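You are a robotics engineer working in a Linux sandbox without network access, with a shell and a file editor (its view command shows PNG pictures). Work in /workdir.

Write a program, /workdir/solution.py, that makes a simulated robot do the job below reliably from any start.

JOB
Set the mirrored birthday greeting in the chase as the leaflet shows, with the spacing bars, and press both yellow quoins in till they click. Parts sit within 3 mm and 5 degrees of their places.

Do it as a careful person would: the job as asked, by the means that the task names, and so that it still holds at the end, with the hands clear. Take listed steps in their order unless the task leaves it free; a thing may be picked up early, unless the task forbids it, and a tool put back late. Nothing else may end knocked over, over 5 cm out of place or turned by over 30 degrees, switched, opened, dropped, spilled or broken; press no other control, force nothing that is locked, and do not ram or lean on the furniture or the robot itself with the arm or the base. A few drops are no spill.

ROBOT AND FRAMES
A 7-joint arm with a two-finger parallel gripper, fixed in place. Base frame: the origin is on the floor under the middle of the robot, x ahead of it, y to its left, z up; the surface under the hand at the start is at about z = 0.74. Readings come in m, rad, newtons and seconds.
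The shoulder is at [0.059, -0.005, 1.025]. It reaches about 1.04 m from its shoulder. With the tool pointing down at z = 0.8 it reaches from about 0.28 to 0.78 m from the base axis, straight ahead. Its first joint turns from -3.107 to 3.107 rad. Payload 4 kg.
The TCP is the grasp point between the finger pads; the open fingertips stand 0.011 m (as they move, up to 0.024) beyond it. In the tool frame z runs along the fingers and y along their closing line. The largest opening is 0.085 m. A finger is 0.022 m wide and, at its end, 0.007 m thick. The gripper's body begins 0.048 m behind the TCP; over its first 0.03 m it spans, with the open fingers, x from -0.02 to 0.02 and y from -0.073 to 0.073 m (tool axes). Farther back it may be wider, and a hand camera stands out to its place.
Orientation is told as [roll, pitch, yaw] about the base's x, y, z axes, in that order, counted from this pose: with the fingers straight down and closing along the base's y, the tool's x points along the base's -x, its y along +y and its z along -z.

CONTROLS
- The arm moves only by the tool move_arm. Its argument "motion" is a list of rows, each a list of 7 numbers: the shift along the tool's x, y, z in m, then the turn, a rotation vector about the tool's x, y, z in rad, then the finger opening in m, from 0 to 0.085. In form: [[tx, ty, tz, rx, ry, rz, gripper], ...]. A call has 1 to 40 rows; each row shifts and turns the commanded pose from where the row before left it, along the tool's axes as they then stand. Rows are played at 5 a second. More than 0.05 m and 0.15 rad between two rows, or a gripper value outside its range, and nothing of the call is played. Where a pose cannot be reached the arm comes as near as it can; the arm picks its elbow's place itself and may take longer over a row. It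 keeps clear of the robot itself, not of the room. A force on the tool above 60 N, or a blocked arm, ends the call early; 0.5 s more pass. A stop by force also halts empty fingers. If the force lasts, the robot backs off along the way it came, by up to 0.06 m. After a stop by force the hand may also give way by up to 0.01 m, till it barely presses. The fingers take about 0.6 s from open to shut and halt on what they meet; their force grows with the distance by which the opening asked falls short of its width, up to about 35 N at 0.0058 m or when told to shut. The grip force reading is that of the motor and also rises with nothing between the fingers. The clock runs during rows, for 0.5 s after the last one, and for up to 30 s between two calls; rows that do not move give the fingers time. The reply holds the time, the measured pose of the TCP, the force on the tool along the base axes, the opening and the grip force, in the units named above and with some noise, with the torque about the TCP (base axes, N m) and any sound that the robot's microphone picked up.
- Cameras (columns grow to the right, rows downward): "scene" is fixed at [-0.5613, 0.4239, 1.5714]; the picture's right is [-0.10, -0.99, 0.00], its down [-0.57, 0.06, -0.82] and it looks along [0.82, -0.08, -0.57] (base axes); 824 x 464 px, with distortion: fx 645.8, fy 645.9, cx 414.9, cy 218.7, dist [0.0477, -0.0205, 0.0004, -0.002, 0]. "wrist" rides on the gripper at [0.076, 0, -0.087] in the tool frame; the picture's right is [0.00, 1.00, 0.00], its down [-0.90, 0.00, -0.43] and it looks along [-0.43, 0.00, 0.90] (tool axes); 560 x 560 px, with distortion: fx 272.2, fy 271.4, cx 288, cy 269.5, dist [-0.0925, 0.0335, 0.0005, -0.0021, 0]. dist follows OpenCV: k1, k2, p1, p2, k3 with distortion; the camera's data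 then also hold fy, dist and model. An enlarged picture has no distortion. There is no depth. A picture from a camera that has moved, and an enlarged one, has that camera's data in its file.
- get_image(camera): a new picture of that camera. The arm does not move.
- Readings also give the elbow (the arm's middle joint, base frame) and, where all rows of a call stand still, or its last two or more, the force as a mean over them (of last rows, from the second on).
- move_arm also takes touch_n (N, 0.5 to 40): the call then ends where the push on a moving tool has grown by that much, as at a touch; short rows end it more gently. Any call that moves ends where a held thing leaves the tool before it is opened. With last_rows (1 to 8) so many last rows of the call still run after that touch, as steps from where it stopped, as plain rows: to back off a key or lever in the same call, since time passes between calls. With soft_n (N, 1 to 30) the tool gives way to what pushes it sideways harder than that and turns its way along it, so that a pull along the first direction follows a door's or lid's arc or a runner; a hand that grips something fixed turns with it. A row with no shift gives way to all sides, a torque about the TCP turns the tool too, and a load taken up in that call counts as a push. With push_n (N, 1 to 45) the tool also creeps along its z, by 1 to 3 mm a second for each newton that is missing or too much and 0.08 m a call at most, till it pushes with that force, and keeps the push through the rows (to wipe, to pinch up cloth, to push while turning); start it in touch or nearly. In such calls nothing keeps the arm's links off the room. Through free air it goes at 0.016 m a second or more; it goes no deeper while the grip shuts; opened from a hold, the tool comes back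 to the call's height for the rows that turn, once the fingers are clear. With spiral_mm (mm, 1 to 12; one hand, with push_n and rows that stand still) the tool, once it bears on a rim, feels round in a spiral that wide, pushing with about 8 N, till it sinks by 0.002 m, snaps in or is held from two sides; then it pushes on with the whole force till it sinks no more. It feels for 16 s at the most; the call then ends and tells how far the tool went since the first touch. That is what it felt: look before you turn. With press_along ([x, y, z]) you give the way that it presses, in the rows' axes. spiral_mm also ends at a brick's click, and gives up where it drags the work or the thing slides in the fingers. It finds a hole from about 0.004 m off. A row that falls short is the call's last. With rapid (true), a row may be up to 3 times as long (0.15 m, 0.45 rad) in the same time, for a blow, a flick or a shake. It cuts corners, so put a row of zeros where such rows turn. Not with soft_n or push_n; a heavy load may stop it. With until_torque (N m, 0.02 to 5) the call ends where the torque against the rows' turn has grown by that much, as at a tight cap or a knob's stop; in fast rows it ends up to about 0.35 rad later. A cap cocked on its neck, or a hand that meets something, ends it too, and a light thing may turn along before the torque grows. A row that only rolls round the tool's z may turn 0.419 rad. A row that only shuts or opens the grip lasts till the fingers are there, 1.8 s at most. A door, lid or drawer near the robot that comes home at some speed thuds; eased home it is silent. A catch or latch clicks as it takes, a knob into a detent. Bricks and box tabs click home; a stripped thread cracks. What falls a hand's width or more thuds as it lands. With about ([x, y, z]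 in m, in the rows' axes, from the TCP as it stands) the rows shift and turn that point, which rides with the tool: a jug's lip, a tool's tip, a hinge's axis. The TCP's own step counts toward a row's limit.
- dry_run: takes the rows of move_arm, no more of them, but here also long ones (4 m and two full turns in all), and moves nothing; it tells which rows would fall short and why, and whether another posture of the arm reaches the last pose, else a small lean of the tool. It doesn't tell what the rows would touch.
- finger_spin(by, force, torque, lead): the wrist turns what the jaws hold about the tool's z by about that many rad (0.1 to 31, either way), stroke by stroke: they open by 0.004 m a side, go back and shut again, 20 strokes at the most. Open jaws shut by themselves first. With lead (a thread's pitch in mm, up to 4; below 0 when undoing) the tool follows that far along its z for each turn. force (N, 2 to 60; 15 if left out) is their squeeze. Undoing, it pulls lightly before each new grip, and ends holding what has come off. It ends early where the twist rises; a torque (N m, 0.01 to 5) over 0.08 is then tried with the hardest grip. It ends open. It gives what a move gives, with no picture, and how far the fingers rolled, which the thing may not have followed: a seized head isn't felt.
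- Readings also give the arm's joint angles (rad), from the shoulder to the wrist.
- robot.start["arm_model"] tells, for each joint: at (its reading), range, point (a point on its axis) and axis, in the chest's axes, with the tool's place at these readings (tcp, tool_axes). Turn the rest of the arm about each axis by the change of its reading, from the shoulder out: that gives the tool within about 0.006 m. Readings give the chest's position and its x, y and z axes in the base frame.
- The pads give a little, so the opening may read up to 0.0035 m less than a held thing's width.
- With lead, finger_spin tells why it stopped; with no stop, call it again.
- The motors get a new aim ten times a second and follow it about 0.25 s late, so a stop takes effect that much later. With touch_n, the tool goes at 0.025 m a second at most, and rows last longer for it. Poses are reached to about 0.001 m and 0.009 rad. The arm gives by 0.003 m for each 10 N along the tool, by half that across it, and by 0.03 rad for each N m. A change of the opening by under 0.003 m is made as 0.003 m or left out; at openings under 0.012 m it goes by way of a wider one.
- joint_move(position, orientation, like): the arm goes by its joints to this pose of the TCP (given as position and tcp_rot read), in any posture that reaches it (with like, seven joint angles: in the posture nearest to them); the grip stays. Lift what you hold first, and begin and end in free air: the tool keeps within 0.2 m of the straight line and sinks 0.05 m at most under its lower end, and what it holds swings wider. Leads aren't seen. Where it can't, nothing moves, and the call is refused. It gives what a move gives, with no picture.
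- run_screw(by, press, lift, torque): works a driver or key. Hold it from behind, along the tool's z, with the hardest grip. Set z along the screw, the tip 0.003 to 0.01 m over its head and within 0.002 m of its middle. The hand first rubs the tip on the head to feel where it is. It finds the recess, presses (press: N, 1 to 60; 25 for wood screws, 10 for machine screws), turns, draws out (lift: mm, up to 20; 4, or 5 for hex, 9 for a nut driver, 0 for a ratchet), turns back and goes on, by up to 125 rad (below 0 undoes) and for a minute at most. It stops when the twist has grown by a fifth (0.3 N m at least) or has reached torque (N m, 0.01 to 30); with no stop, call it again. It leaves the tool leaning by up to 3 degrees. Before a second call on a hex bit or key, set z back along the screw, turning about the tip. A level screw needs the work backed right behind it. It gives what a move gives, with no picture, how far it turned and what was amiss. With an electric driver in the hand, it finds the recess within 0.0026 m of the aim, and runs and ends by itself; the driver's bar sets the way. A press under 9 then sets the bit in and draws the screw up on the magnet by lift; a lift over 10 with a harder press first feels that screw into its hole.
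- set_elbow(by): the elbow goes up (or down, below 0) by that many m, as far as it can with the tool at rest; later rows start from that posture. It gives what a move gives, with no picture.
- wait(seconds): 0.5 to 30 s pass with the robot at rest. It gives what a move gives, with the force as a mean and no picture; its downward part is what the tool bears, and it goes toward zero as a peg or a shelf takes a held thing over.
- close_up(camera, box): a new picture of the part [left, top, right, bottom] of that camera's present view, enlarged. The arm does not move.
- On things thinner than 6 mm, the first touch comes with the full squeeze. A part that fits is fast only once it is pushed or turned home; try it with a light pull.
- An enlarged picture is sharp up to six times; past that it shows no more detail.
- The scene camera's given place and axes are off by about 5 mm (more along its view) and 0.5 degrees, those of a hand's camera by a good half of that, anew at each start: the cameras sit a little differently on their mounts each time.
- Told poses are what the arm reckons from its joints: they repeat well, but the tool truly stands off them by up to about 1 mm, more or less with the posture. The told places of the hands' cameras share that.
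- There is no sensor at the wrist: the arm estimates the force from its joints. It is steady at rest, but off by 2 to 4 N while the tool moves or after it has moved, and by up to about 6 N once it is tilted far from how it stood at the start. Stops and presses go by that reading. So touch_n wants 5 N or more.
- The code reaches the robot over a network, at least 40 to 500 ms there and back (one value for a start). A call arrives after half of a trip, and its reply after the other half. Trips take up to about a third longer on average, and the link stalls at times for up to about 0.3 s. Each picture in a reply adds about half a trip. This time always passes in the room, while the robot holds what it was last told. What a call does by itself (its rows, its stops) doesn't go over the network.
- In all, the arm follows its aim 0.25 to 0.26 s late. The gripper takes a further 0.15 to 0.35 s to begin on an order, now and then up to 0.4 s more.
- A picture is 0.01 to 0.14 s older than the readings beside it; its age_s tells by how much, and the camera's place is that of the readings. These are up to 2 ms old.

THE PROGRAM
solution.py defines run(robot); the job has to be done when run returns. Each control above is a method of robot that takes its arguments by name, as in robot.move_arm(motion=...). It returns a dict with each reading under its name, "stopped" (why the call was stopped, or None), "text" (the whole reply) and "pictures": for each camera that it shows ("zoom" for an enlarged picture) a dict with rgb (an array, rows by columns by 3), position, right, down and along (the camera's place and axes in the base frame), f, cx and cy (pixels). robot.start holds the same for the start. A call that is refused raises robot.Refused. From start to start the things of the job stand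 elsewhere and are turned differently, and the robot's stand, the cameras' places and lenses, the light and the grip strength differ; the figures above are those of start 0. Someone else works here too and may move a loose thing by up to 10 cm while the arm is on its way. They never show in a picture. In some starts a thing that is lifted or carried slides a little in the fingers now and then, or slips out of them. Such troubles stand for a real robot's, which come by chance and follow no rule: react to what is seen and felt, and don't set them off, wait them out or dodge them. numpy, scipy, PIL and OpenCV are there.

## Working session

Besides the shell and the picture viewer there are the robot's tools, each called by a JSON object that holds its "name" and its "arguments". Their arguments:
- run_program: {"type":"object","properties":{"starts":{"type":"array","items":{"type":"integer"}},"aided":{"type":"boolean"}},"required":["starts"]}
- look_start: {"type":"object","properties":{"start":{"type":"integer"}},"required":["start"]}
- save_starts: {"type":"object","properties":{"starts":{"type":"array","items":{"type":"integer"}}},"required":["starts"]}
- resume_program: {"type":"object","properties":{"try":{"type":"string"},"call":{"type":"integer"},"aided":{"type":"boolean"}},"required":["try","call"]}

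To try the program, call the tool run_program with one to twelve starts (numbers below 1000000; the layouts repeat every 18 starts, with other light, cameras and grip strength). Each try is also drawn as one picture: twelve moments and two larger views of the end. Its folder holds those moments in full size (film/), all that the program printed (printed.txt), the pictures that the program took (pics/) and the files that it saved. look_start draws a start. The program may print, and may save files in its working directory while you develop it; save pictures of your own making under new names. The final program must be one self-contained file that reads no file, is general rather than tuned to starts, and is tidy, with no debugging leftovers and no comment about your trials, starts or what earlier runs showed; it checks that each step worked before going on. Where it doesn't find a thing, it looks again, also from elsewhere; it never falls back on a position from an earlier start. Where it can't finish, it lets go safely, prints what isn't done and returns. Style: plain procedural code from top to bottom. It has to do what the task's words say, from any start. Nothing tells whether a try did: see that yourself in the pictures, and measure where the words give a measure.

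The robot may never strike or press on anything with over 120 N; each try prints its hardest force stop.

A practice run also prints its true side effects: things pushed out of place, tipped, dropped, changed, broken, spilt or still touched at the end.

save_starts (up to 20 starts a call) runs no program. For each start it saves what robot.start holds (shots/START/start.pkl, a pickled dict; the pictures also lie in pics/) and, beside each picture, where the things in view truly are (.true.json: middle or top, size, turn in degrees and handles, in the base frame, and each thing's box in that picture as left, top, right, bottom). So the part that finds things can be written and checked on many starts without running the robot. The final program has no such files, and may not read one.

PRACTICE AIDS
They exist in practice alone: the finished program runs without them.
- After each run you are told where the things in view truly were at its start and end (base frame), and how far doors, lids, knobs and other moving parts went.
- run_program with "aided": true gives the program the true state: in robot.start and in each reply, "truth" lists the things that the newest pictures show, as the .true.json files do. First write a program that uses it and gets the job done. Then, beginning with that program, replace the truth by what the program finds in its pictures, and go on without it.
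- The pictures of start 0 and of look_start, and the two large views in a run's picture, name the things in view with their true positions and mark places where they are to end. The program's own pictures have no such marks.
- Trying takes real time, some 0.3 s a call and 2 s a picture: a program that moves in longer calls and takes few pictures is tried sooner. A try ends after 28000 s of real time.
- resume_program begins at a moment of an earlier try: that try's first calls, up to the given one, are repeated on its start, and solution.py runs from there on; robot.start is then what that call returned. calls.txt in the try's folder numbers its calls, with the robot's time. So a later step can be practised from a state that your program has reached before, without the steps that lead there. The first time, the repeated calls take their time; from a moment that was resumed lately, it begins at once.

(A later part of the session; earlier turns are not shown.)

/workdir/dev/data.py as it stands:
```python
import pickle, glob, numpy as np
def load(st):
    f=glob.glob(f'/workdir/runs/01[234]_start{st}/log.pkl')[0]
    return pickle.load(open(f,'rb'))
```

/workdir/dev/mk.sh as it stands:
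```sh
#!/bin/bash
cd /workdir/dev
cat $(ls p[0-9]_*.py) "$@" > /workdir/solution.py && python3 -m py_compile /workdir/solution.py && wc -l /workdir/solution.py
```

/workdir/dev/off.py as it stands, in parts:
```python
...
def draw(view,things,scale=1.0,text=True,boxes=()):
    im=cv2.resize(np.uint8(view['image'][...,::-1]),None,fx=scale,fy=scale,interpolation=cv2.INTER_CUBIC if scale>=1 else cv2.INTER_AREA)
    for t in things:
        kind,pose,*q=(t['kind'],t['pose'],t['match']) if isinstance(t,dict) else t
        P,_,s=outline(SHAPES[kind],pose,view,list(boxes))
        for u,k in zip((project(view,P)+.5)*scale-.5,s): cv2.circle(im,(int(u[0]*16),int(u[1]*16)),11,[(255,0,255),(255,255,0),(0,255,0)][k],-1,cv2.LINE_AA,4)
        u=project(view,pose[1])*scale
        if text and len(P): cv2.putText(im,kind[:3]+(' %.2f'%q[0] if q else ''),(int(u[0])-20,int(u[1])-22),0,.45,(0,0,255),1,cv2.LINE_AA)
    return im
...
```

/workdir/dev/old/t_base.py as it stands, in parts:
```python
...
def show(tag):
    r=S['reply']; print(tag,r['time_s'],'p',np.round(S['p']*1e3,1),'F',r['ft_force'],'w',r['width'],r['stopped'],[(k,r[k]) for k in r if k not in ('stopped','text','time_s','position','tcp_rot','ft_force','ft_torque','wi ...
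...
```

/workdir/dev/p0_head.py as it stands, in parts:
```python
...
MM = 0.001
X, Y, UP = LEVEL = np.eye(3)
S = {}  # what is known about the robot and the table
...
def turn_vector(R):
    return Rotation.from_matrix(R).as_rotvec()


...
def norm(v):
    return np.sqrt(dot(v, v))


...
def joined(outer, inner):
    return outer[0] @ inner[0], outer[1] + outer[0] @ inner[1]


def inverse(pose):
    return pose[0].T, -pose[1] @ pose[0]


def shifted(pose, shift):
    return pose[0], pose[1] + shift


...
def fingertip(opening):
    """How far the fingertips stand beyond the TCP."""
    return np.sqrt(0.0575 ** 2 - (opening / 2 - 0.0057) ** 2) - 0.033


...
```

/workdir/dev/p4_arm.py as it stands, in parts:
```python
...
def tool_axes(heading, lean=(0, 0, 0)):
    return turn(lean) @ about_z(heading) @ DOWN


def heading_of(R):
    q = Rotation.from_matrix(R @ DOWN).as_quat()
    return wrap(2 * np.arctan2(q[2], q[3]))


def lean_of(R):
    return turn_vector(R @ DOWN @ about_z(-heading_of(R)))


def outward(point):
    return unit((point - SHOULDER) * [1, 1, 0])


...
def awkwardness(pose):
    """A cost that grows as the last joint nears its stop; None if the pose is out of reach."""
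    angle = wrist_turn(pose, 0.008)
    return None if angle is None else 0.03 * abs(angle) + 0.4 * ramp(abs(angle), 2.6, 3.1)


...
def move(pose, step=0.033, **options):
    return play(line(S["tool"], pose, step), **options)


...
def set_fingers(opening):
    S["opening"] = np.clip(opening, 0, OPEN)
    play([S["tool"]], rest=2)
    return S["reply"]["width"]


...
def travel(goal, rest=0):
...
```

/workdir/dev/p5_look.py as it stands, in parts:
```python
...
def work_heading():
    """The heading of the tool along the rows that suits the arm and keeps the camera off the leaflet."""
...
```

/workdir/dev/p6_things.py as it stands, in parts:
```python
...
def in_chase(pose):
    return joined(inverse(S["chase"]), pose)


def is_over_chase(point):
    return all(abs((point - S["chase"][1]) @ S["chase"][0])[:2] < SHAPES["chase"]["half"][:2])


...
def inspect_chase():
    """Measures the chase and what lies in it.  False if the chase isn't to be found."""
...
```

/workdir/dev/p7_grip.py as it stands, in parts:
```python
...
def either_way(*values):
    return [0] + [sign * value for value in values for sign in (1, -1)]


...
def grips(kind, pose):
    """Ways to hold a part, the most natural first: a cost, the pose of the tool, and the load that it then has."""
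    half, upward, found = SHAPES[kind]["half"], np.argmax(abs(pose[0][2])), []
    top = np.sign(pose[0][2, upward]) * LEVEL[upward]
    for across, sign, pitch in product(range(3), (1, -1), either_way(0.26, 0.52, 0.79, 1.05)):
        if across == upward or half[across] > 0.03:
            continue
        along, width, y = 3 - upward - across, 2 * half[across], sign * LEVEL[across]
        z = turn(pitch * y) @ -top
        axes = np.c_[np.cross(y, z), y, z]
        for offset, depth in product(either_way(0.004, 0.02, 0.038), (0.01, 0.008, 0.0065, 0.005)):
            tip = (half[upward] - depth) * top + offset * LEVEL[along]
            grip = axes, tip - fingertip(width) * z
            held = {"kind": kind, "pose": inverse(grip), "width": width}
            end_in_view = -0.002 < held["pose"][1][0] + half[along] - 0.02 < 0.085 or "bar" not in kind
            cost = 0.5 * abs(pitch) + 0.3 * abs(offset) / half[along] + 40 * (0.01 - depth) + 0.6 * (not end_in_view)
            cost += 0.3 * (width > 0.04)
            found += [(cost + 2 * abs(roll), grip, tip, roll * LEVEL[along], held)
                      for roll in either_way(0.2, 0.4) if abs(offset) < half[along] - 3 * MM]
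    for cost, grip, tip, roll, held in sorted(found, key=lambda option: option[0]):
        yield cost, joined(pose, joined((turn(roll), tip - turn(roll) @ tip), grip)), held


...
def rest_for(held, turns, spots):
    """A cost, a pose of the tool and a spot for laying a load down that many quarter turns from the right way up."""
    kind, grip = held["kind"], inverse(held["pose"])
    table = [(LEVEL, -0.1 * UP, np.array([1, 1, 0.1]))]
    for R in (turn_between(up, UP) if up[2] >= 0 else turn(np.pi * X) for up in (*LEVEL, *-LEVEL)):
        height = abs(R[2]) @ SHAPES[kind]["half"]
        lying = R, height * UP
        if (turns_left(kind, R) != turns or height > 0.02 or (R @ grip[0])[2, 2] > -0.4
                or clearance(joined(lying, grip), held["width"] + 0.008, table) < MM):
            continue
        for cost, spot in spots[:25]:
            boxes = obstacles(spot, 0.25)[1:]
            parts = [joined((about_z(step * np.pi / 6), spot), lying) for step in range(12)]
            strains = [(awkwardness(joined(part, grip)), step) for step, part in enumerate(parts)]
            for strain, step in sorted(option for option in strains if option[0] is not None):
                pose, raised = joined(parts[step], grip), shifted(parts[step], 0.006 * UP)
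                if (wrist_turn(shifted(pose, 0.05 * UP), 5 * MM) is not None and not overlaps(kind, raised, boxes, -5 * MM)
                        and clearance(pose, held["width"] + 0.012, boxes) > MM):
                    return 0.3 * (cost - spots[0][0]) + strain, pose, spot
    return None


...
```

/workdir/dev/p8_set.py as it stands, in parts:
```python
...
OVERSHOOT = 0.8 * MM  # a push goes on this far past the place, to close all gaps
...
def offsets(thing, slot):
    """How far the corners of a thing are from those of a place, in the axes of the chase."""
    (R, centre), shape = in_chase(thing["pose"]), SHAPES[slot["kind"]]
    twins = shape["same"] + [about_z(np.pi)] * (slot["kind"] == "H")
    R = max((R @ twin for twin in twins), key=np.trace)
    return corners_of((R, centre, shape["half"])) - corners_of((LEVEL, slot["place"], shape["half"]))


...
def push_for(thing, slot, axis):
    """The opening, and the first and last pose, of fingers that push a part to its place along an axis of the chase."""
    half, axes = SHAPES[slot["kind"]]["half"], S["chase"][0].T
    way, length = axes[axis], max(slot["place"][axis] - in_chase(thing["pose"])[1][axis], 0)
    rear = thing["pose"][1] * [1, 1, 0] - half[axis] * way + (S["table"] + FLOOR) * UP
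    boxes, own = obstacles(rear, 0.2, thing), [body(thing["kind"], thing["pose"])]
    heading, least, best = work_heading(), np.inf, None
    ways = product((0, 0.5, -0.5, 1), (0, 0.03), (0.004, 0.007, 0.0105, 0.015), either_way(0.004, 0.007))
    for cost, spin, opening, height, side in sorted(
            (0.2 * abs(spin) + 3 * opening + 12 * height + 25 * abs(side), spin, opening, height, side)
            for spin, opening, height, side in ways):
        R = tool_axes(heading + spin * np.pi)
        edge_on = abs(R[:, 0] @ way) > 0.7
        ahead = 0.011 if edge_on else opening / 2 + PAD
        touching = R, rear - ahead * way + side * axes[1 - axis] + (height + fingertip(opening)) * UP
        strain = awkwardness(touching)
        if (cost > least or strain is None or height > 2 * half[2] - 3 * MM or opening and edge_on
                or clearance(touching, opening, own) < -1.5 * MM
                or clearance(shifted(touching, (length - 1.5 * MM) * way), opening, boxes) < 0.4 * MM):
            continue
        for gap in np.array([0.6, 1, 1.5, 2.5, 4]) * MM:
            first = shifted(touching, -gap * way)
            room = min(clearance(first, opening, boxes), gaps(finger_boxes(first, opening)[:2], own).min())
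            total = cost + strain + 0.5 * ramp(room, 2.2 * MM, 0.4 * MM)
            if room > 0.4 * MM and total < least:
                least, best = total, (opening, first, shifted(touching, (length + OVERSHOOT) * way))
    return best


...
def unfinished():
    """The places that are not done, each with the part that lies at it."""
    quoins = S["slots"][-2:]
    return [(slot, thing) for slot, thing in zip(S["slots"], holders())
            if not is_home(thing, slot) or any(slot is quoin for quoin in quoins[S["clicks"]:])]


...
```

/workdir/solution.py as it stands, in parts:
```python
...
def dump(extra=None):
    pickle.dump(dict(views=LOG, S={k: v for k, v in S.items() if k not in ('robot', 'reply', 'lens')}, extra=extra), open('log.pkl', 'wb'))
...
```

View /workdir/v/a.png

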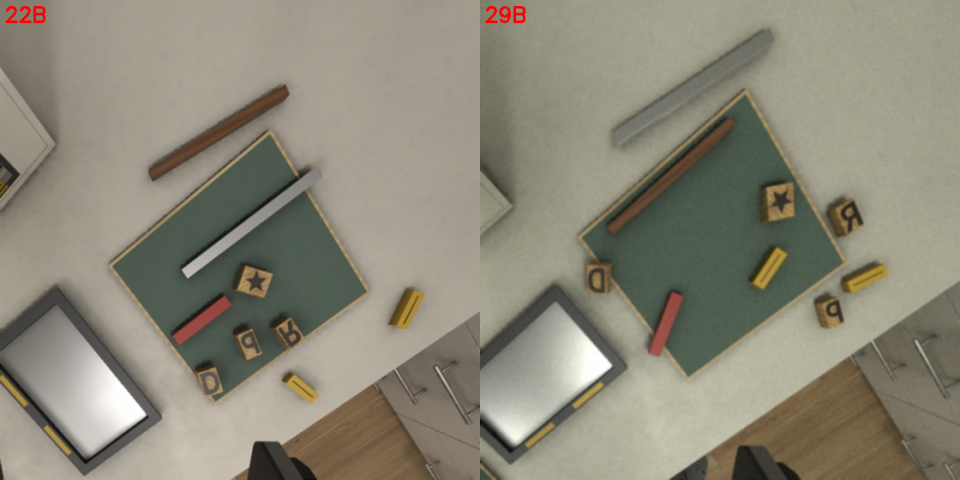

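```bash
cd /workdir/dev && python3 - <<'EOF'
s=open('p7_grip.py').read()
old=s[s.index('        for offset, depth in product('):s.index('    for cost, grip, tip, roll, held in sorted(')]
new='''        for offset, depth in product(either_way(0.004, 0.02, 0.038), (0.01, 0.008, 0.0065, 0.005, 0.003, 0.001)):
            tip, bite = (half[upward] - depth) * top + offset * LEVEL[along], depth + 0.007 * abs(np.sin(pitch))
            if abs(offset) > half[along] - 3 * MM or bite < 4.9 * MM:
                continue
            grip = axes, tip - fingertip(width) * z
            held = {"kind": kind, "pose": inverse(grip), "width": width}
            end_hidden = "bar" in kind and not 0.018 < held["pose"][1][0] + half[along] * np.cos(pitch) < 0.105
            cost = (0.5 * abs(pitch) + 0.3 * abs(offset) / half[along] + 60 * max(0.01 - bite, 0)
                    + 0.6 * end_hidden + 0.3 * (width > 0.04))
            found += [(cost + 2 * abs(roll), grip, tip, roll * LEVEL[along], held) for roll in either_way(0.15, 0.3)]
'''
s=s.replace(old,new)
old=s[s.index('            strains = [(awkwardness(joined(part, grip))'):s.index('                pose, raised = ')]
new='''            strains = [(strain + 0.5 * (turns == 1) * (1 + part[0][:, 2] @ outward(spot)), step)
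                       for step, part in enumerate(parts) for strain in [awkwardness(joined(part, grip))]
                       if strain is not None]
            for strain, step in sorted(strains):
'''
s=s.replace(old,new)
open('p7_grip.py','w').write(s)

s=open('p8_set.py').read()
old=s[s.index('    ways = product((0, 0.5'):s.index('        R = tool_axes(heading + spin')]
new='''    ways = product((0, 0.5, -0.5, 1), (0, 0.03), (0.004, 0.007, 0.0105, 0.015), either_way(0.004, 0.007), (0, 0.007))
    for cost, spin, opening, height, side, short in sorted(
            (0.2 * abs(spin) + 3 * opening + 12 * height + 25 * abs(side) + 100 * short, spin, opening, height, side, short)
            for spin, opening, height, side, short in ways if short < length or not short):
'''
s=s.replace(old,new)
s=s.replace("shifted(touching, (length - 1.5 * MM) * way)","shifted(touching, (length - (short or 1.5 * MM)) * way)")
s=s.replace("shifted(touching, (length + OVERSHOOT) * way)","shifted(touching, (length - (short or -OVERSHOOT)) * way)")
open('p8_set.py','w').write(s)
EOF
cat > dbg.py <<'EOF'


import pickle, time, copy, traceback, base64
np.set_printoptions(suppress=True, precision=2, linewidth=200)
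_G = dict(globals())
LOGF, TRACE = open('log.pkl', 'wb'), open('trace.txt', 'w')
N = dict(call=0, view=0, step=0)
def state():
    return {k: v for k, v in S.items() if k not in ('robot', 'lens', 'reply')}
def log(what, **k):
    pickle.dump(dict(k, what=what, call=N['call']), LOGF); LOGF.flush()
def trace(*a):
    _print(*a, file=TRACE, flush=True)
_print = print
def print(*a):
    _print(*a); trace('PRINT', *a)
def told(t):
    if not t: return str(t)
    R, c = t['pose']
    if S.get('chase') and is_over_chase(c):
        R, c = in_chase(t['pose']); w = 'in'
    else: c = c - S['table'] * UP; w = 'at'
    return f"{t['kind'][:3]}:{t.get('merit', 0):.2f} {w}({c[0]*1e3:.1f},{c[1]*1e3:.1f},{c[2]*1e3:.1f}) y{np.degrees(np.arctan2(R[1,0],R[0,0])):.1f} t{np.degrees(np.arccos(np.clip(R[2,2],-1,1))):.0f}"
class Counting:
    def __init__(self, robot): self.robot, self.start, self.Refused = robot, robot.start, robot.Refused
    def __getattr__(self, name):
        def f(**k):
            r = getattr(self.robot, name)(**k); N['call'] += 1; return r
        return f
def view_of(picture, hand=()):
    view = _G['view_of'](picture, hand)
    view['id'] = N['view']; N['view'] += 1
    log('view', id=view['id'], picture=dict(picture, rgb=cv2.imencode('.png', picture['rgb'])[1]), hand=list(hand), tool=S['tool'], mount=S['mount'])
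    return view
def call(control, **arguments):
    r = _G['call'](control, **arguments)
    p = in_chase(S['tool'])[1] if S.get('chase') and is_over_chase(S['tool'][1]) else S['tool'][1]
    trace('      ', N['call'], control[:4], len(arguments.get('motion', [])), *[f'{k}={v}' for k, v in arguments.items() if k in ('touch_n', 'push_n')], 't', r['time_s'], 'p', np.round(p * 1e3, 1), 'F', r['ft_force'], 'w', r['width'], 'j', np.round(np.array(r['joint angles'])[[2, 6]], 2), (r['stopped'] or '')[:70], r.get('heard') or '')
    return r
def revise(views, middle, span):
    log('revise', S=state(), ids=[v['id'] for v in views], middle=middle, span=span)
    old = list(S['things']); t0 = time.process_time()
    _G['revise'](views, middle, span)
    new = [t for t in S['things'] if not any(t is o for o in old)]
    trace('    revise', [v['id'] for v in views], f'{span:.2f} {time.process_time()-t0:.1f}s', len(old), '>', len(S['things']), ' | '.join(map(told, new)))
def check_load():
    log('load', S=state(), id=N['view']); before = S['held']['pose']
    v = _G['check_load']()
    a = S['held']['pose']
    trace('    load', N['view'] - 1, bool(v), 'shift', (a[1] - before[1]) * 1e3, 'turn', np.degrees(turn_vector(a[0] @ before[0].T)))
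    return v
def follow_chase(pose):
    d = in_chase(pose); trace('    chase', d[1][:2] * 1e3, f'{np.degrees(turn_vector(d[0])[2]):.2f}')
    _G['follow_chase'](pose)
def pick(thing, pose, opening, held):
    g = inverse(held['pose'])
    trace('  pick', told(thing), f"lean {np.degrees(norm(lean_of(pose[0]))):.0f} w {held['width']*1e3:.0f} open {opening*1e3:.0f} tip", (g[1] + g[0][:, 2] * fingertip(held['width'])) * 1e3)
    r = _G['pick'](thing, pose, opening, held); trace('  picked', r); return r
def traced(name, show=lambda r: r):
    def f(*a, **k):
        r = _G[name](*a, **k); trace('  ' + name, show(r)); return r
    globals()[name] = f
traced('examine', told); traced('find', told); traced('enter'); traced('lay_aside'); traced('inspect_chase'); traced('gauge', lambda r: (r, S['table'], S['mount'][1] * 1e3, S['chase'][1]))
traced('push_for', lambda r: r and (r[0], in_chase(r[1])[1] * 1e3, in_chase(r[2])[1] * 1e3, round(np.degrees(heading_of(in_chase(r[1])[0])))))
def next_step():
    log('step', S=state(), step=N['step'])
    left = unfinished()
    if left: trace('STEP', N['step'], 'call', N['call'], 'slot', 20 - len(left), left[0][0]['kind'], told(left[0][1]), left[0][1] and offsets(left[0][1], left[0][0]).min(0) * 1e3, f'cpu {time.process_time():.0f}')
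    N['step'] += 1
    if left and STOP(left[0][0], left[0][1]): return False
    return _G['next_step']()
STOP = lambda slot, thing: False
def resume(robot, folder, step):
    f = open(folder + '/log.pkl', 'rb')
    while True:
        e = pickle.load(f)
        if e['what'] == 'lens': lens = e['lens']; log('lens', lens=lens)
        if e['what'] == 'step' and e['step'] == step: break
    S.update(e['S']); N.update(call=e['call'], step=step)
    S.update(robot=robot, lens=lens, reply=robot.start)
    _G['call']('wait', seconds=0.5)
BODY = None
def run(robot):
    robot = Counting(robot)
    try:
        if BODY: BODY(robot)
        else:
            log('lens', lens=robot.start['pictures']['wrist']); _G['run'](robot)
    except Exception:
        print(traceback.format_exc())
    log('end', S=state())
    print('steps', N['step'], 'calls', N['call'], 'views', N['view'], f'cpu {time.process_time():.0f}')
EOF
cat >> off.py <<'EOF'
def open_log(name):
    global EV,VIEWS
    f=open(glob.glob(f'/workdir/runs/{name}*/log.pkl')[0],'rb'); EV=[]
    while True:
        try: EV.append(pickle.load(f))
        except Exception: break
    VIEWS={e['id']:e for e in EV if e['what']=='view'}; S.update([e for e in EV if 'S' in e][-1]['S']); return EV
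def W_(i):
    e=VIEWS[i]; p=e['picture']; v=view_of(dict(p,rgb=cv2.imdecode(p['rgb'],1)),e['hand']); v['tool']=e['tool']; v['id']=i; return v
def at(e):
    import copy; S.update(copy.deepcopy(e['S']))
EOF
sed -i "s/t\['match'\]) if isinstance/t.get('merit',0)) if isinstance/; s/(0,255,0)\]\[k\]/(0,255,0),(0,128,255)][k]/" off.py
python3 t11.py 22 29 35 | sed 's/ | push silver bar1 NONE//'; cat > j_stop.py <<'EOF'
STOP = lambda slot, thing: slot['kind'] == 'B'
EOF
./mk.sh dbg.py j_stop.py
```

```text
22 14s bro:lean22 w12+6 tip[38  0  2] drop6.0 | Y:STAGE 2>1 lean19 w26+18 tip[ 0  0 -4] r0.67 | red:lean0 w16+18 tip[ 0 38 -1] drop9.0 | red bar 5s | push red bar1 NONE | sil:lean15 w14+18 tip[0 0 2] drop8.5 | quo:STAGE 1>0 lean26 w48+18 tip[ 0 -2  4] r0.69 | quo:STAGE 2>1 lean27 w48+18 tip[ 0  4 -2] r0.55
29 13s H:STAGE 1>1 lean2 w21+18 tip[-2  0  0] r0.70 | *:lean30 w36+18 tip[0 0 3] drop0.5 | bro:lean15 w12+18 tip[0 0 2] drop6.0 | red:lean2 w16+18 tip[ 0 38 -1] drop9.0 | red bar 5s | push red bar1 NONE | sil:STAGE 0>0 NONE r0.85 | quo:STAGE 1>0 lean26 w48+18 tip[0 3 4] r0.66 | quo:STAGE 2>1 lean44 w48+18 tip[ 0  0 -3] r0.67
35 15s P:STAGE 1>1 lean1 w21+18 tip[-3  0  0] r0.71 | P:STAGE 1>1 lean1 w21+18 tip[-1  0  0] r0.70 | bro:lean29 w12+18 tip[0 0 4] drop8.0 | D:STAGE 2>1 lean46 w25+18 tip[ 0  0 -6] r0.42 | A:STAGE 2>1 lean56 w36+18 tip[ 0  0 -6] r0.67 | red:lean3 w16+12 tip[ 0 38  1] drop7.5 | red bar 3s | push red bar1 NONE | sil:lean1 w14+18 tip[ 0  0 -1] drop9.0 | silver bar 2s | quo:STAGE 2>1 lean46 w48+18 tip[ 0  0 -5] r0.69 | quo:STAGE 2>1 lean30 w48+18 tip[ 0 -4 -6] r0.65
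1683 /workdir/solution.py
```

{"name": "run_program", "arguments": {"starts": [21]}}

```text
start 21: the program ran to its end; ended at 656 s after 358 calls; force stops 0; side effects: none; picture: runs/016_start21/film.png
truly, at the start (base frame, m): steel chase middle [0.425, 0.381, 0.75], turned 34.0 degrees; star block middle [0.502, 0.018, 0.752], turned -26.0 degrees; letter h block middle [0.158, 0.572, 0.761], turned -48.0 degrees; letter a block middle [0.098, 0.585, 0.761], turned 29.0 degrees; letter p block middle [0.136, 0.449, 0.761], turned -145.0 degrees; letter p block middle [0.539, -0.015, 0.752], turned -56.0 degrees; letter y block middle [0.261, 0.573, 0.761], turned 28.0 degrees; star block middle [0.286, 0.633, 0.757], turned 19.0 degrees; letter b block middle [0.321, 0.528, 0.761], turned 158.0 degrees; letter i block middle [0.086, 0.489, 0.761], turned 15.0 degrees; letter r block middle [0.602, 0.002, 0.761], turned 46.0 degrees; letter t block middle [0.129, 0.528, 0.761], turned -148.0 degrees; letter h block middle [0.133, 0.677, 0.761], turned -11.0 degrees; letter d block middle [0.461, 0.163, 0.761], turned 51.0 degrees; letter a block middle [0.186, 0.477, 0.761], turned -180.0 degrees; letter y block middle [0.217, 0.647, 0.761], turned -39.0 degrees
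truly, at the end (base frame, m): steel chase middle [0.425, 0.381, 0.75], turned 34.0 degrees; star block middle [0.471, 0.461, 0.758], turned 34.0 degrees; letter h block middle [0.449, 0.446, 0.758], turned 34.0 degrees; letter a block middle [0.434, 0.423, 0.758], turned 35.0 degrees; letter p block middle [0.136, 0.449, 0.761], turned -145.0 degrees; letter p block middle [0.539, -0.015, 0.752], turned -56.0 degrees; letter y block middle [0.261, 0.573, 0.761], turned 28.0 degrees; star block middle [0.286, 0.633, 0.757], turned 19.0 degrees; letter b block middle [0.321, 0.528, 0.761], turned 158.0 degrees; letter i block middle [0.086, 0.489, 0.761], turned 15.0 degrees; letter r block middle [0.602, 0.002, 0.761], turned 46.0 degrees; letter t block middle [0.129, 0.528, 0.761], turned -148.0 degrees; letter h block middle [0.133, 0.677, 0.761], turned -11.0 degrees; letter d block middle [0.461, 0.163, 0.761], turned 51.0 degrees; letter a block middle [0.186, 0.477, 0.761], turned -180.0 degrees; letter y block middle [0.217, 0.647, 0.761], turned -39.0 degrees
Not done: letter A, letter P, letter P, letter Y, star block, brown bar, letter B, letter I, letter R, letter T, letter H, letter D, letter A, letter Y, red bar, silver bar, quoin, quoin.
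steps 24 calls 358 views 80 cpu 26
```

```bash
cd /workdir; ls runs | tail -3; cat runs/016_start21/printed.txt; grep -n "gauge" runs/016_start21/trace.txt; awk '/gauge/{f=1} f' runs/016_start21/trace.txt | grep -v "^       " | cut -c1-420 | head -70
```

```text
014_start35
015_start28
016_start21
Not done: letter A, letter P, letter P, letter Y, star block, brown bar, letter B, letter I, letter R, letter T, letter H, letter D, letter A, letter Y, red bar, silver bar, quoin, quoin.
steps 24 calls 358 views 80 cpu 26
29:  gauge (np.True_, np.float64(0.7396902124849687), array([ 0.07, -0.03,  1.88]), array([0.42, 0.38, 0.75]))
  gauge (np.True_, np.float64(0.7396902124849687), array([ 0.07, -0.03,  1.88]), array([0.42, 0.38, 0.75]))
    revise [17, 18, 19, 20] 0.56 5.9s 0 > 11 A:0.74 at(97.1,584.8,20.1) y29.1 t1 | T:0.69 at(128.1,527.2,20.2) y-148.4 t0 | Y:0.69 at(216.0,646.4,19.8) y-39.3 t1 | A:0.68 at(185.2,476.7,20.1) y-179.7 t1 | Y:0.67 at(260.3,572.3,19.6) y28.0 t1 | H:0.67 at(157.2,571.4,19.8) y-47.9 t1 | I:0.66 at(84.8,488.0,20.6) y15.4 t0 | *:0.66 at(284.6,632.3,16.1) y18.8 t18 | P:0.64 at(135.1,448.0,20.2) y-145.1 t1 | H:0.62 at(132.2,6
    revise [21, 22, 23, 24] 0.56 4.5s 11 > 20 sil:0.96 at(628.8,186.3,15.2) y134.0 t3 | red:0.72 at(537.2,196.6,15.5) y45.0 t2 | D:0.69 at(459.9,161.6,20.1) y51.5 t0 | *:0.69 at(500.7,17.3,11.1) y-25.9 t0 | bro:0.67 at(690.2,206.5,15.4) y148.2 t1 | R:0.67 at(601.0,1.2,19.6) y46.4 t1 | quo:0.58 at(524.4,139.9,17.3) y46.6 t94 | P:0.56 at(538.5,-16.4,10.8) y-55.7 t1 | quo:0.49 at(440.5,66.4,9.0) y75.2 t0
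STEP 0 call 61 slot 0 * None None cpu 14
    revise [25, 26] 0.14 0.7s 20 > 20 *:0.85 at(501.6,17.0,11.2) y-25.8 t0 | P:0.75 at(539.2,-16.5,11.2) y-55.9 t0
  examine *:0.85 at(501.6,17.0,11.2) y-25.8 t0
  find *:0.85 at(501.6,17.0,11.2) y-25.8 t0
  pick *:0.85 at(501.6,17.0,11.2) y-25.8 t0 lean 0 w 36 open 54 tip [0.  0.  0.5]
  picked True
    load 27 True shift [-1.81  0.79 -0.34] turn [-0.01  0.96  0.13]
    chase [-0.68  0.09] -0.02
  enter True
  lay_aside None
    chase [0.63 0.07] 0.02
    revise [28, 29] 0.27 0.2s 20 > 20 *:1.03 in(76.3,28.3,6.5) y-0.2 t0
  inspect_chase True
STEP 1 call 84 slot 0 * *:1.03 in(76.3,28.3,6.5) y-0.2 t0 [ -7.26 -11.3    0.  ] cpu 15
  push_for (0, array([76.3 ,  0.84, 30.72]), array([76.3 , 15.4 , 30.72]), 180)
  push_for (0, array([47.8 , 28.34, 24.22]), array([58.3 , 28.34, 24.22]), 180)
    chase [ 0.1  -0.22] 0.03
    revise [30, 31] 0.27 0.1s 20 > 20 *:1.06 in(83.7,28.7,6.5) y-0.3 t0
  inspect_chase True
STEP 2 call 101 slot 0 * *:1.06 in(83.7,28.7,6.5) y-0.3 t0 [  0.07 -10.98   0.  ] cpu 16
  push_for (0, array([83.65,  1.2 , 30.72]), array([83.65, 15.4 , 30.72]), 180)
    chase [-0.02  0.13] -0.03
    revise [32, 33] 0.27 0.2s 20 > 20 *:1.06 in(83.7,28.7,6.5) y-0.1 t0
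  inspect_chase True
STEP 3 call 111 slot 0 * *:1.06 in(83.7,28.7,6.5) y-0.1 t0 [  0.22 -10.89   0.  ] cpu 16
  push_for (0, array([83.75,  1.23, 30.72]), array([83.75, 15.4 , 30.72]), -180)
    chase [-0.06  0.1 ] 0.02
    revise [34, 35] 0.27 0.1s 20 > 20 *:1.01 in(83.7,28.7,6.5) y-0.0 t0
  inspect_chase True
STEP 4 call 121 slot 0 * *:1.01 in(83.7,28.7,6.5) y-0.0 t0 [  0.23 -10.88   0.  ] cpu 16
  push_for (0, array([83.74,  1.23, 30.72]), array([83.74, 15.4 , 30.72]), -180)
    chase [0.18 0.  ] -0.02
    revise [36, 37] 0.27 0.1s 20 > 20 *:1.03 in(79.4,39.6,6.5) y1.4 t0
  inspect_chase True
STEP 5 call 132 slot 0 * *:1.03 in(79.4,39.6,6.5) y1.4 t0 [-4.54 -0.4   0.  ] cpu 17
  push_for (0, array([50.89, 39.56, 24.22]), array([58.3 , 39.56, 24.22]), -180)
    chase [-0.17  0.06] -0.02
    revise [38, 39] 0.27 0.2s 20 > 20 *:1.03 in(83.7,39.6,6.5) y-0.1 t0
  inspect_chase True
STEP 6 call 143 slot 1 H None None cpu 17
    revise [40, 41] 0.14 0.2s 20 > 20 H:0.88 at(158.1,571.4,20.4) y-48.0 t0 | T:0.81 at(129.3,527.3,20.6) y-148.2 t0
  examine H:0.88 at(158.1,571.4,20.4) y-48.0 t0
  find H:0.88 at(158.1,571.4,20.4) y-48.0 t0
  pick H:0.88 at(158.1,571.4,20.4) y-48.0 t0 lean 0 w 36 open 48 tip [0. 0. 4.]
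  picked True
    load 42 True shift [-1.35  0.68  0.32] turn [ 0.01  0.32 -0.01]
    chase [-0.63 -0.24] -0.02
  enter True
  lay_aside None
    chase [0.54 0.08] 0.04
    revise [43, 44] 0.27 0.3s 20 > 20 H:1.07 in(48.9,28.4,6.5) y-0.4 t0 | *:1.06 in(83.7,39.5,6.5) y-0.1 t0
  inspect_chase True
STEP 7 call 168 slot 1 H H:1.07 in(48.9,28.4,6.5) y-0.4 t0 [ -7.77 -11.32  -0.  ] cpu 18
  push_for (0, array([48.86,  0.86, 30.72]), array([48.86, 15.4 , 30.72]), -180)
  push_for (0, array([23.36, 28.36, 24.22]), array([34.3 , 28.36, 24.22]), -180)
    chase [-0.02  0.21] -0.02
    revise [45, 46] 0.27 0.3s 20 > 20 *:1.05 in(83.8,39.6,6.5) y-0.1 t0 | H:1.04 in(56.8,28.6,6.5) y-0.2 t0
  inspect_chase True
STEP 8 call 185 slot 1 H H:1.04 in(56.8,28.6,6.5) y-0.2 t0 [  0.26 -11.02  -0.  ] cpu 19
  push_for (0, array([56.83,  1.13, 30.72]), array([56.83, 15.4 , 30.72]), -180)
    chase [ 0.1  -0.07] 0.02
    revise [47, 48] 0.27 0.3s 20 > 20 *:1.06 in(83.7,39.8,6.5) y-0.0 t0 | H:1.04 in(56.4,39.8,6.5) y0.4 t0
  inspect_chase True
STEP 9 call 196 slot 2 A None None cpu 19
    revise [49, 50] 0.14 0.5s 20 > 21 A:0.86 at(98.1,585.0,20.4) y29.0 t0 | H:0.26 at(18.5,625.8,12.3) y136.1 t88
  examine A:0.86 at(98.1,585.0,20.4) y29.0 t0
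  find A:0.86 at(98.1,585.0,20.4) y29.0 t0
```

```bash
cd /workdir; awk '/^STEP 0/{f=1} /^STEP 6/{f=0} f' runs/016_start21/trace.txt | cut -c1-210
```

```text
STEP 0 call 61 slot 0 * None None cpu 14
       62 move 16 t 148.2 p [418.3 -29.  847.7] F [0.3, 1.4, 0.3] w 0.0852 j [ 0.39 -0.11]  
       64 move 10 t 151.3 p [486.1 110.1 848.2] F [-0.7, -0.1, 1.2] w 0.0852 j [ 0.4  -0.42]  
    revise [25, 26] 0.14 0.7s 20 > 20 *:0.85 at(501.6,17.0,11.2) y-25.8 t0 | P:0.75 at(539.2,-16.5,11.2) y-55.9 t0
  examine *:0.85 at(501.6,17.0,11.2) y-25.8 t0
  find *:0.85 at(501.6,17.0,11.2) y-25.8 t0
  pick *:0.85 at(501.6,17.0,11.2) y-25.8 t0 lean 0 w 36 open 54 tip [0.  0.  0.5]
       66 move 7 t 154.9 p [502.6  16.5 796.4] F [-1.4, 0.5, 1.0] w 0.0544 j [ 0.34 -0.17]  
       67 move 1 t 155.8 p [502.   17.5 796.7] F [0.5, -0.4, 0.6] w 0.0544 j [ 0.34 -0.18]  
       68 move 1 t 156.7 p [501.3  17.1 795.9] F [0.7, -0.4, 1.2] w 0.0544 j [ 0.34 -0.18]  
       69 move 1 t 157.6 p [501.   17.2 796.7] F [-0.6, 0.0, 0.7] w 0.0544 j [ 0.34 -0.17]  
       70 move 8 touch_n=7 t 159.9 p [501.4  16.3 774.3] F [-0.2, -0.5, 1.0] w 0.0544 j [ 0.31 -0.16]  
       71 move 3 t 162.1 p [501.8  16.1 773.6] F [-1.2, -0.1, 2.1] w 0.036 j [ 0.31 -0.16]  
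       72 move 7 t 164.2 p [502.4  16.  824.8] F [-0.4, 0.3, 0.1] w 0.036 j [ 0.36 -0.21]  
  picked True
       73 move 18 t 168.6 p [76.5 28.7 57.1] F [-0.1, -0.2, 1.0] w 0.036 j [ 0.11 -0.16]  
    load 27 True shift [-1.81  0.79 -0.34] turn [-0.01  0.96  0.13]
    chase [-0.68  0.09] -0.02
       75 move 1 t 169.8 p [79.  28.2 55.9] F [-0.4, -0.7, 0.1] w 0.036 j [ 0.1  -0.15]  
       76 move 1 t 170.7 p [78.6 28.1 57.9] F [-1.1, -0.8, 0.3] w 0.036 j [ 0.11 -0.16]  
       77 move 1 t 171.6 p [78.9 28.9 56.3] F [0.4, -0.4, 1.6] w 0.036 j [ 0.1  -0.16]  
       78 move 14 touch_n=6 t 175.1 p [78.8 28.3 30.1] F [-0.1, -0.9, 3.6] w 0.036 j [ 0.1  -0.16]  
       79 move 3 t 176.8 p [78.8 28.3 30.1] F [0.0, -1.0, 2.4] w 0.0428 j [ 0.1  -0.16]  
       80 move 5 t 178.6 p [78.2 28.5 62.9] F [-0.9, -0.1, 1.1] w 0.0428 j [ 0.1  -0.16]  
  enter True
  lay_aside None
       81 move 11 t 181.9 p [429.5 292.3 912.1] F [0.1, -0.8, 0.7] w 0.0848 j [0.13 0.  ]  
       83 move 10 t 184.9 p [343.2 415.8 912.8] F [-0.1, 0.6, 1.1] w 0.0848 j [ 0.1  -0.32]  
    chase [0.63 0.07] 0.02
    revise [28, 29] 0.27 0.2s 20 > 20 *:1.03 in(76.3,28.3,6.5) y-0.2 t0
  inspect_chase True
STEP 1 call 84 slot 0 * *:1.03 in(76.3,28.3,6.5) y-0.2 t0 [ -7.26 -11.3    0.  ] cpu 15
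  push_for (0, array([76.3 ,  0.84, 30.72]), array([76.3 , 15.4 , 30.72]), 180)
       85 move 9 t 189.4 p [77.2  0.  49.8] F [-0.5, 0.4, 1.9] w 0.0 j [ 0.08 -0.12]  
       86 move 1 t 190.3 p [75.8  1.3 50.2] F [-0.1, 1.0, 0.4] w 0.0 j [ 0.08 -0.14]  
       87 move 1 t 191.3 p [76.8  1.2 50. ] F [0.8, -0.1, 0.6] w 0.0 j [ 0.08 -0.13]  
       88 move 1 t 192.2 p [76.3  0.4 51.2] F [-0.4, -0.2, -0.1] w 0.0 j [ 0.08 -0.13]  
       89 move 7 touch_n=7 t 194.6 p [76.2  1.  35.2] F [0.6, -0.3, 1.0] w 0.0 j [ 0.08 -0.13] stopped in row 7: the force on the tool changed by as much as was aske 
       90 move 4 t 196.1 p [75.8  1.2 64.5] F [-0.5, -1.6, 0.1] w 0.0 j [ 0.08 -0.13]  
  push_for (0, array([47.8 , 28.34, 24.22]), array([58.3 , 28.34, 24.22]), 180)
       91 move 5 t 197.8 p [47.7 27.6 50.4] F [0.8, -1.4, 1.4] w 0.0 j [ 0.07 -0.18]  
       92 move 1 t 198.7 p [47.9 29.  50.8] F [-1.5, -0.5, 1.8] w 0.0 j [ 0.08 -0.19]  
       93 move 1 t 199.6 p [47.9 28.  49.9] F [0.0, -0.8, 1.7] w 0.0 j [ 0.08 -0.18]  
       94 move 1 t 200.5 p [47.3 28.3 49.8] F [0.1, 0.4, 1.3] w 0.0 j [ 0.07 -0.18]  
       95 move 9 touch_n=7 t 203.0 p [48.8 28.4 24.3] F [-0.8, -1.7, 1.2] w 0.0 j [ 0.07 -0.18]  
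       96 move 8 t 205.3 p [56.3 28.1 24.6] F [0.6, 1.0, 0.5] w 0.0 j [ 0.07 -0.18]  
       97 move 5 t 207.1 p [55.9 28.6 64.6] F [-0.2, -0.5, 0.2] w 0.0 j [ 0.08 -0.19]  
       98 move 11 t 210.8 p [428.8 293.  912.8] F [-0.3, -0.6, 1.3] w 0.0852 j [ 0.07 -0.04]  
       100 move 10 t 213.8 p [343.5 415.5 912.4] F [0.0, -1.4, 1.4] w 0.0852 j [ 0.07 -0.33]  
    chase [ 0.1  -0.22] 0.03
    revise [30, 31] 0.27 0.1s 20 > 20 *:1.06 in(83.7,28.7,6.5) y-0.3 t0
  inspect_chase True
STEP 2 call 101 slot 0 * *:1.06 in(83.7,28.7,6.5) y-0.3 t0 [  0.07 -10.98   0.  ] cpu 16
  push_for (0, array([83.65,  1.2 , 30.72]), array([83.65, 15.4 , 30.72]), 180)
       102 move 9 t 217.7 p [85.1  1.6 50.8] F [-0.6, -0.3, 1.9] w 0.0 j [ 0.06 -0.14]  
       103 move 1 t 218.6 p [83.2  0.9 50.3] F [-0.4, -0.3, 1.7] w 0.0 j [ 0.06 -0.14]  
       104 move 1 t 219.5 p [83.   0.9 50.4] F [-0.4, -0.3, 1.7] w 0.0 j [ 0.06 -0.14]  
       105 move 1 t 220.4 p [84.5  1.7 50.3] F [-1.0, -0.3, 1.1] w 0.0 j [ 0.06 -0.14]  
       106 move 7 touch_n=7 t 222.8 p [83.3  0.8 35.1] F [-1.1, -0.7, 1.8] w 0.0 j [ 0.06 -0.13] stopped in row 7: the force on the tool changed by as much as was aske 
       107 move 4 t 224.3 p [84.   1.1 64.3] F [0.2, -1.1, 0.7] w 0.0 j [ 0.06 -0.14]  
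       108 move 11 t 228.0 p [428.  292.6 912.6] F [0.2, 1.3, 1.2] w 0.0852 j [ 0.05 -0.05]  
       110 move 10 t 231.1 p [344.4 416.4 912.8] F [-0.4, 1.2, 2.4] w 0.0852 j [ 0.02 -0.35]  
    chase [-0.02  0.13] -0.03
    revise [32, 33] 0.27 0.2s 20 > 20 *:1.06 in(83.7,28.7,6.5) y-0.1 t0
  inspect_chase True
STEP 3 call 111 slot 0 * *:1.06 in(83.7,28.7,6.5) y-0.1 t0 [  0.22 -10.89   0.  ] cpu 16
  push_for (0, array([83.75,  1.23, 30.72]), array([83.75, 15.4 , 30.72]), -180)
       112 move 9 t 235.3 p [83.8  1.7 50.2] F [-1.3, 1.4, 1.4] w 0.0 j [ 0.04 -0.14]  
       113 move 1 t 236.2 p [83.7  1.2 50.8] F [-0.5, 0.1, 0.8] w 0.0 j [ 0.05 -0.15]  
       114 move 1 t 237.1 p [83.7  1.4 49.7] F [-0.7, -1.0, 1.5] w 0.0 j [ 0.05 -0.15]  
       115 move 1 t 238.0 p [83.5  0.5 51. ] F [0.5, 0.2, 1.4] w 0.0 j [ 0.04 -0.14]  
       116 move 7 touch_n=7 t 240.4 p [83.7  1.6 35.4] F [0.1, -0.6, 1.9] w 0.0 j [ 0.04 -0.15] stopped in row 7: the force on the tool changed by as much as was aske 
       117 move 4 t 241.9 p [83.7  1.2 64.1] F [-0.7, -0.6, 1.2] w 0.0 j [ 0.04 -0.15]  
       118 move 11 t 245.6 p [429.4 292.2 912.8] F [-1.0, -0.3, 0.8] w 0.0852 j [ 0.03 -0.04]  
       120 move 10 t 248.7 p [344. 416. 912.] F [-0.7, -1.1, 1.4] w 0.0852 j [ 0.   -0.37]  
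    chase [-0.06  0.1 ] 0.02
    revise [34, 35] 0.27 0.1s 20 > 20 *:1.01 in(83.7,28.7,6.5) y-0.0 t0
  inspect_chase True
STEP 4 call 121 slot 0 * *:1.01 in(83.7,28.7,6.5) y-0.0 t0 [  0.23 -10.88   0.  ] cpu 16
  push_for (0, array([83.74,  1.23, 30.72]), array([83.74, 15.4 , 30.72]), -180)
       122 move 9 t 252.5 p [84.1  1.  50.2] F [-0.9, -0.6, 2.9] w 0.0 j [ 0.   -0.17]  
       123 move 1 t 253.4 p [84.   0.9 50.7] F [-1.3, -0.3, 2.5] w 0.0 j [ 0.   -0.17]  
       124 move 1 t 254.3 p [83.   1.1 49.7] F [-0.6, 0.0, 2.2] w 0.0 j [ 0.   -0.18]  
       125 move 1 t 255.2 p [84.1  2.4 50.6] F [-1.8, -0.7, 2.8] w 0.0 j [ 0.   -0.18]  
       126 move 7 touch_n=7 t 257.3 p [83.5  0.5 35.3] F [-2.1, -1.7, 7.5] w 0.0 j [ 0.   -0.17]  
       127 move 11 t 260.2 p [86.4 12.1 35.4] F [-0.2, -3.5, 14.5] w 0.0 j [ 0.   -0.19]  
       128 move 4 t 261.7 p [83.5 14.1 54.8] F [-0.2, -1.0, 0.7] w 0.0 j [ 0.   -0.19]  
       129 move 11 t 265.5 p [429.1 292.7 912.4] F [-0.4, -0.3, 1.2] w 0.0852 j [ 0.01 -0.06]  
       131 move 10 t 268.5 p [342.9 416.3 912.7] F [0.0, -0.2, 1.4] w 0.0852 j [-0.02 -0.37]  
    chase [0.18 0.  ] -0.02
    revise [36, 37] 0.27 0.1s 20 > 20 *:1.03 in(79.4,39.6,6.5) y1.4 t0
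  inspect_chase True
STEP 5 call 132 slot 0 * *:1.03 in(79.4,39.6,6.5) y1.4 t0 [-4.54 -0.4   0.  ] cpu 17
  push_for (0, array([50.89, 39.56, 24.22]), array([58.3 , 39.56, 24.22]), -180)
       133 move 8 t 272.1 p [51.7 39.3 50.9] F [-0.4, -1.5, 0.5] w 0.0 j [-0.01 -0.26]  
       134 move 1 t 273.0 p [50.5 39.7 49.8] F [-0.4, -1.0, 2.4] w 0.0 j [-0.01 -0.26]  
       135 move 1 t 273.9 p [50.3 39.7 49.8] F [-0.7, -0.5, 0.7] w 0.0 j [-0.01 -0.26]  
       136 move 1 t 274.8 p [51.7 39.3 50. ] F [-0.9, -0.1, 1.4] w 0.0 j [-0.01 -0.26]  
       137 move 9 touch_n=7 t 277.3 p [50.2 39.4 24.8] F [-0.4, -1.4, 1.6] w 0.0 j [-0.01 -0.26]  
       138 move 8 t 279.6 p [57.1 39.5 23.9] F [-1.0, -0.9, 1.0] w 0.0 j [-0.01 -0.25]  
       139 move 6 t 281.5 p [57.  39.7 64.4] F [0.1, -0.9, 1.4] w 0.0 j [-0.01 -0.25]  
       140 move 11 t 285.2 p [428.5 292.6 913.2] F [0.8, -1.1, 1.4] w 0.0852 j [-0.   -0.08]  
       142 move 10 t 288.3 p [344.2 417.1 912.5] F [-0.7, -0.4, 0.7] w 0.0852 j [-0.03 -0.38]  
    chase [-0.17  0.06] -0.02
    revise [38, 39] 0.27 0.2s 20 > 20 *:1.03 in(83.7,39.6,6.5) y-0.1 t0
  inspect_chase True
```

```bash
cd /workdir/dev && cat > j_probe.py <<'EOF'
def BODY(robot):
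    resume(robot, '/workdir/runs/016_start21', 0)
    R = tool_axes(work_heading()); W = lambda x, y, z: S['chase'][1] + S['chase'][0] @ np.array([x, y, z - 4]) * MM
    S['opening'] = 0.0; tip = fingertip(0) * UP
    travel((R, W(0, 0, 30) + tip)); set_fingers(0)
    # arm response: raw rows, commanded pose tracked by hand
    rng = np.random.default_rng(0); cmd = np.zeros(3); p0 = S['tool'][1].copy(); R0 = S['tool'][0].copy(); rec = []
    def raw(d, n=1, rest=0, **k):
        nonlocal cmd
        r = call('move_arm', motion=[[*map(float, np.array(d) * MM / n), 0, 0, 0, 0.0]] * n + [[0.0] * 7] * rest, **k); cmd = cmd + d
        e = (S['tool'][1] - p0) @ R0 * 1e3 - cmd
        rec.append((d, n, rest, e, turn_vector(R0.T @ S['tool'][0]) * 1e3, r['joint angles']))
    for i in range(4): raw([0, 0, 0])
    for i in range(8): raw([0, .3, 0])
    for i in range(8): raw([0, -.3, 0])
    for i in range(8): raw([.3, 0, 0])
    for i in range(8): raw([-.3, 0, 0])
    for rest in (0, 4):
        for i in range(5): raw([0, 0, 10], 5, rest); raw([0, 0, -10], 5, rest)
    for i in range(10): raw([0, 0, 1])
    for i in range(10): raw([0, 0, -1])
    for i in range(4): raw([0, 10, 0], 2); raw([0, -10, 0], 2)
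    for i in range(4): raw([10, 0, 0], 2); raw([-10, 0, 0], 2)
    with open('resp.txt', 'w') as f:
        for d, n, rest, e, w, j in rec: f.write(f'{d} {n} {rest} e {e} w {np.round(w,1)}\n')
    # finger profile against the inside of the +y wall
    for spin, offs in ((0, (6, 7, 7.7, 8.5, 9.5, 11, 13, 16, 20)), (np.pi / 2, (9, 10, 10.7, 11.5, 12.5))):
        R = tool_axes(work_heading() + spin)
        for d in offs:
            travel((R, W(0, 57.6 - d, 18) + tip))
            move((R, W(0, 57.6 - d, -3) + tip), 1.5 * MM, touch_n=6)
            p = in_chase(S['tool'])[1] * 1e3
            print(f'spin {spin:.1f} off {57.6 - p[1]:.1f} tip below wall top {10 - p[2] + tip[2] * 1e3:.1f}', S['reply']['ft_force'])
            move(shifted(S['tool'], .02 * UP))
    inspect_chase()
EOF
./mk.sh dbg.py j_probe.py
```

```text
1717 /workdir/solution.py
```

{"name": "resume_program", "arguments": {"try": "016_start21", "call": 61}}

```text
start 21: the program ran to its end; ended at 355 s after 142 calls; force stops 0; side effects: none; picture: runs/017_start21/film.png
truly, at the start (base frame, m): steel chase middle [0.425, 0.381, 0.75], turned 34.0 degrees; star block middle [0.502, 0.018, 0.752], turned -26.0 degrees; letter h block middle [0.158, 0.572, 0.761], turned -48.0 degrees; letter a block middle [0.098, 0.585, 0.761], turned 29.0 degrees; letter p block middle [0.136, 0.449, 0.761], turned -145.0 degrees; letter p block middle [0.539, -0.015, 0.752], turned -56.0 degrees; letter y block middle [0.261, 0.573, 0.761], turned 28.0 degrees; star block middle [0.286, 0.633, 0.757], turned 19.0 degrees; letter b block middle [0.321, 0.528, 0.761], turned 158.0 degrees; letter i block middle [0.086, 0.489, 0.761], turned 15.0 degrees; letter r block middle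 [0.602, 0.002, 0.761], turned 46.0 degrees; letter t block middle [0.129, 0.528, 0.761], turned -148.0 degrees; letter h block middle [0.133, 0.677, 0.761], turned -11.0 degrees; letter d block middle [0.461, 0.163, 0.761], turned 51.0 degrees; letter a block middle [0.186, 0.477, 0.761], turned -180.0 degrees; letter y block middle [0.217, 0.647, 0.761], turned -39.0 degrees
truly, at the end (base frame, m): steel chase middle [0.425, 0.381, 0.75], turned 34.0 degrees; star block middle [0.502, 0.018, 0.752], turned -26.0 degrees; letter h block middle [0.158, 0.572, 0.761], turned -48.0 degrees; letter a block middle [0.098, 0.585, 0.761], turned 29.0 degrees; letter p block middle [0.136, 0.449, 0.761], turned -145.0 degrees; letter p block middle [0.539, -0.015, 0.752], turned -56.0 degrees; letter y block middle [0.261, 0.573, 0.761], turned 28.0 degrees; star block middle [0.286, 0.633, 0.757], turned 19.0 degrees; letter b block middle [0.321, 0.528, 0.761], turned 158.0 degrees; letter i block middle [0.086, 0.489, 0.761], turned 15.0 degrees; letter r block middle [0.602, 0.002, 0.761], turned 46.0 degrees; letter t block middle [0.129, 0.528, 0.761], turned -148.0 degrees; letter h block middle [0.133, 0.677, 0.761], turned -11.0 degrees; letter d block middle [0.461, 0.163, 0.761], turned 51.0 degrees; letter a block middle [0.186, 0.477, 0.761], turned -180.0 degrees; letter y block middle [0.217, 0.647, 0.761], turned -39.0 degrees
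spin 0.0 off 6.7 tip below wall top 6.2 [-0.4, -1.7, 2.1]
spin 0.0 off 7.3 tip below wall top 6.0 [-0.8, 0.0, 1.4]
spin 0.0 off 7.6 tip below wall top 6.2 [-0.3, -1.0, 2.4]
spin 0.0 off 8.2 tip below wall top 6.3 [-0.2, -0.8, 3.2]
spin 0.0 off 12.0 tip below wall top 12.1 [1.3, -1.9, 0.9]
spin 0.0 off 12.1 tip below wall top 14.0 [0.4, 0.0, 2.7]
spin 0.0 off 13.1 tip below wall top 14.2 [-1.9, -2.1, 5.4]
spin 0.0 off 15.0 tip below wall top 14.2 [-1.9, -1.1, 5.1]
spin 0.0 off 19.8 tip below wall top 14.2 [-1.1, -1.5, 2.2]
spin 1.6 off 9.2 tip below wall top 0.4 [-0.5, 0.6, 2.2]
spin 1.6 off 9.6 tip below wall top 0.3 [-0.5, -0.4, 1.8]
spin 1.6 off 11.8 tip below wall top 14.4 [-1.6, -2.4, 6.3]
spin 1.6 off 11.5 tip below wall top 14.3 [-0.7, -1.6, 2.8]
spin 1.6 off 11.7 tip below wall top 14.2 [-1.5, -1.3, 3.9]
steps 0 calls 203 views 2 cpu 1
```

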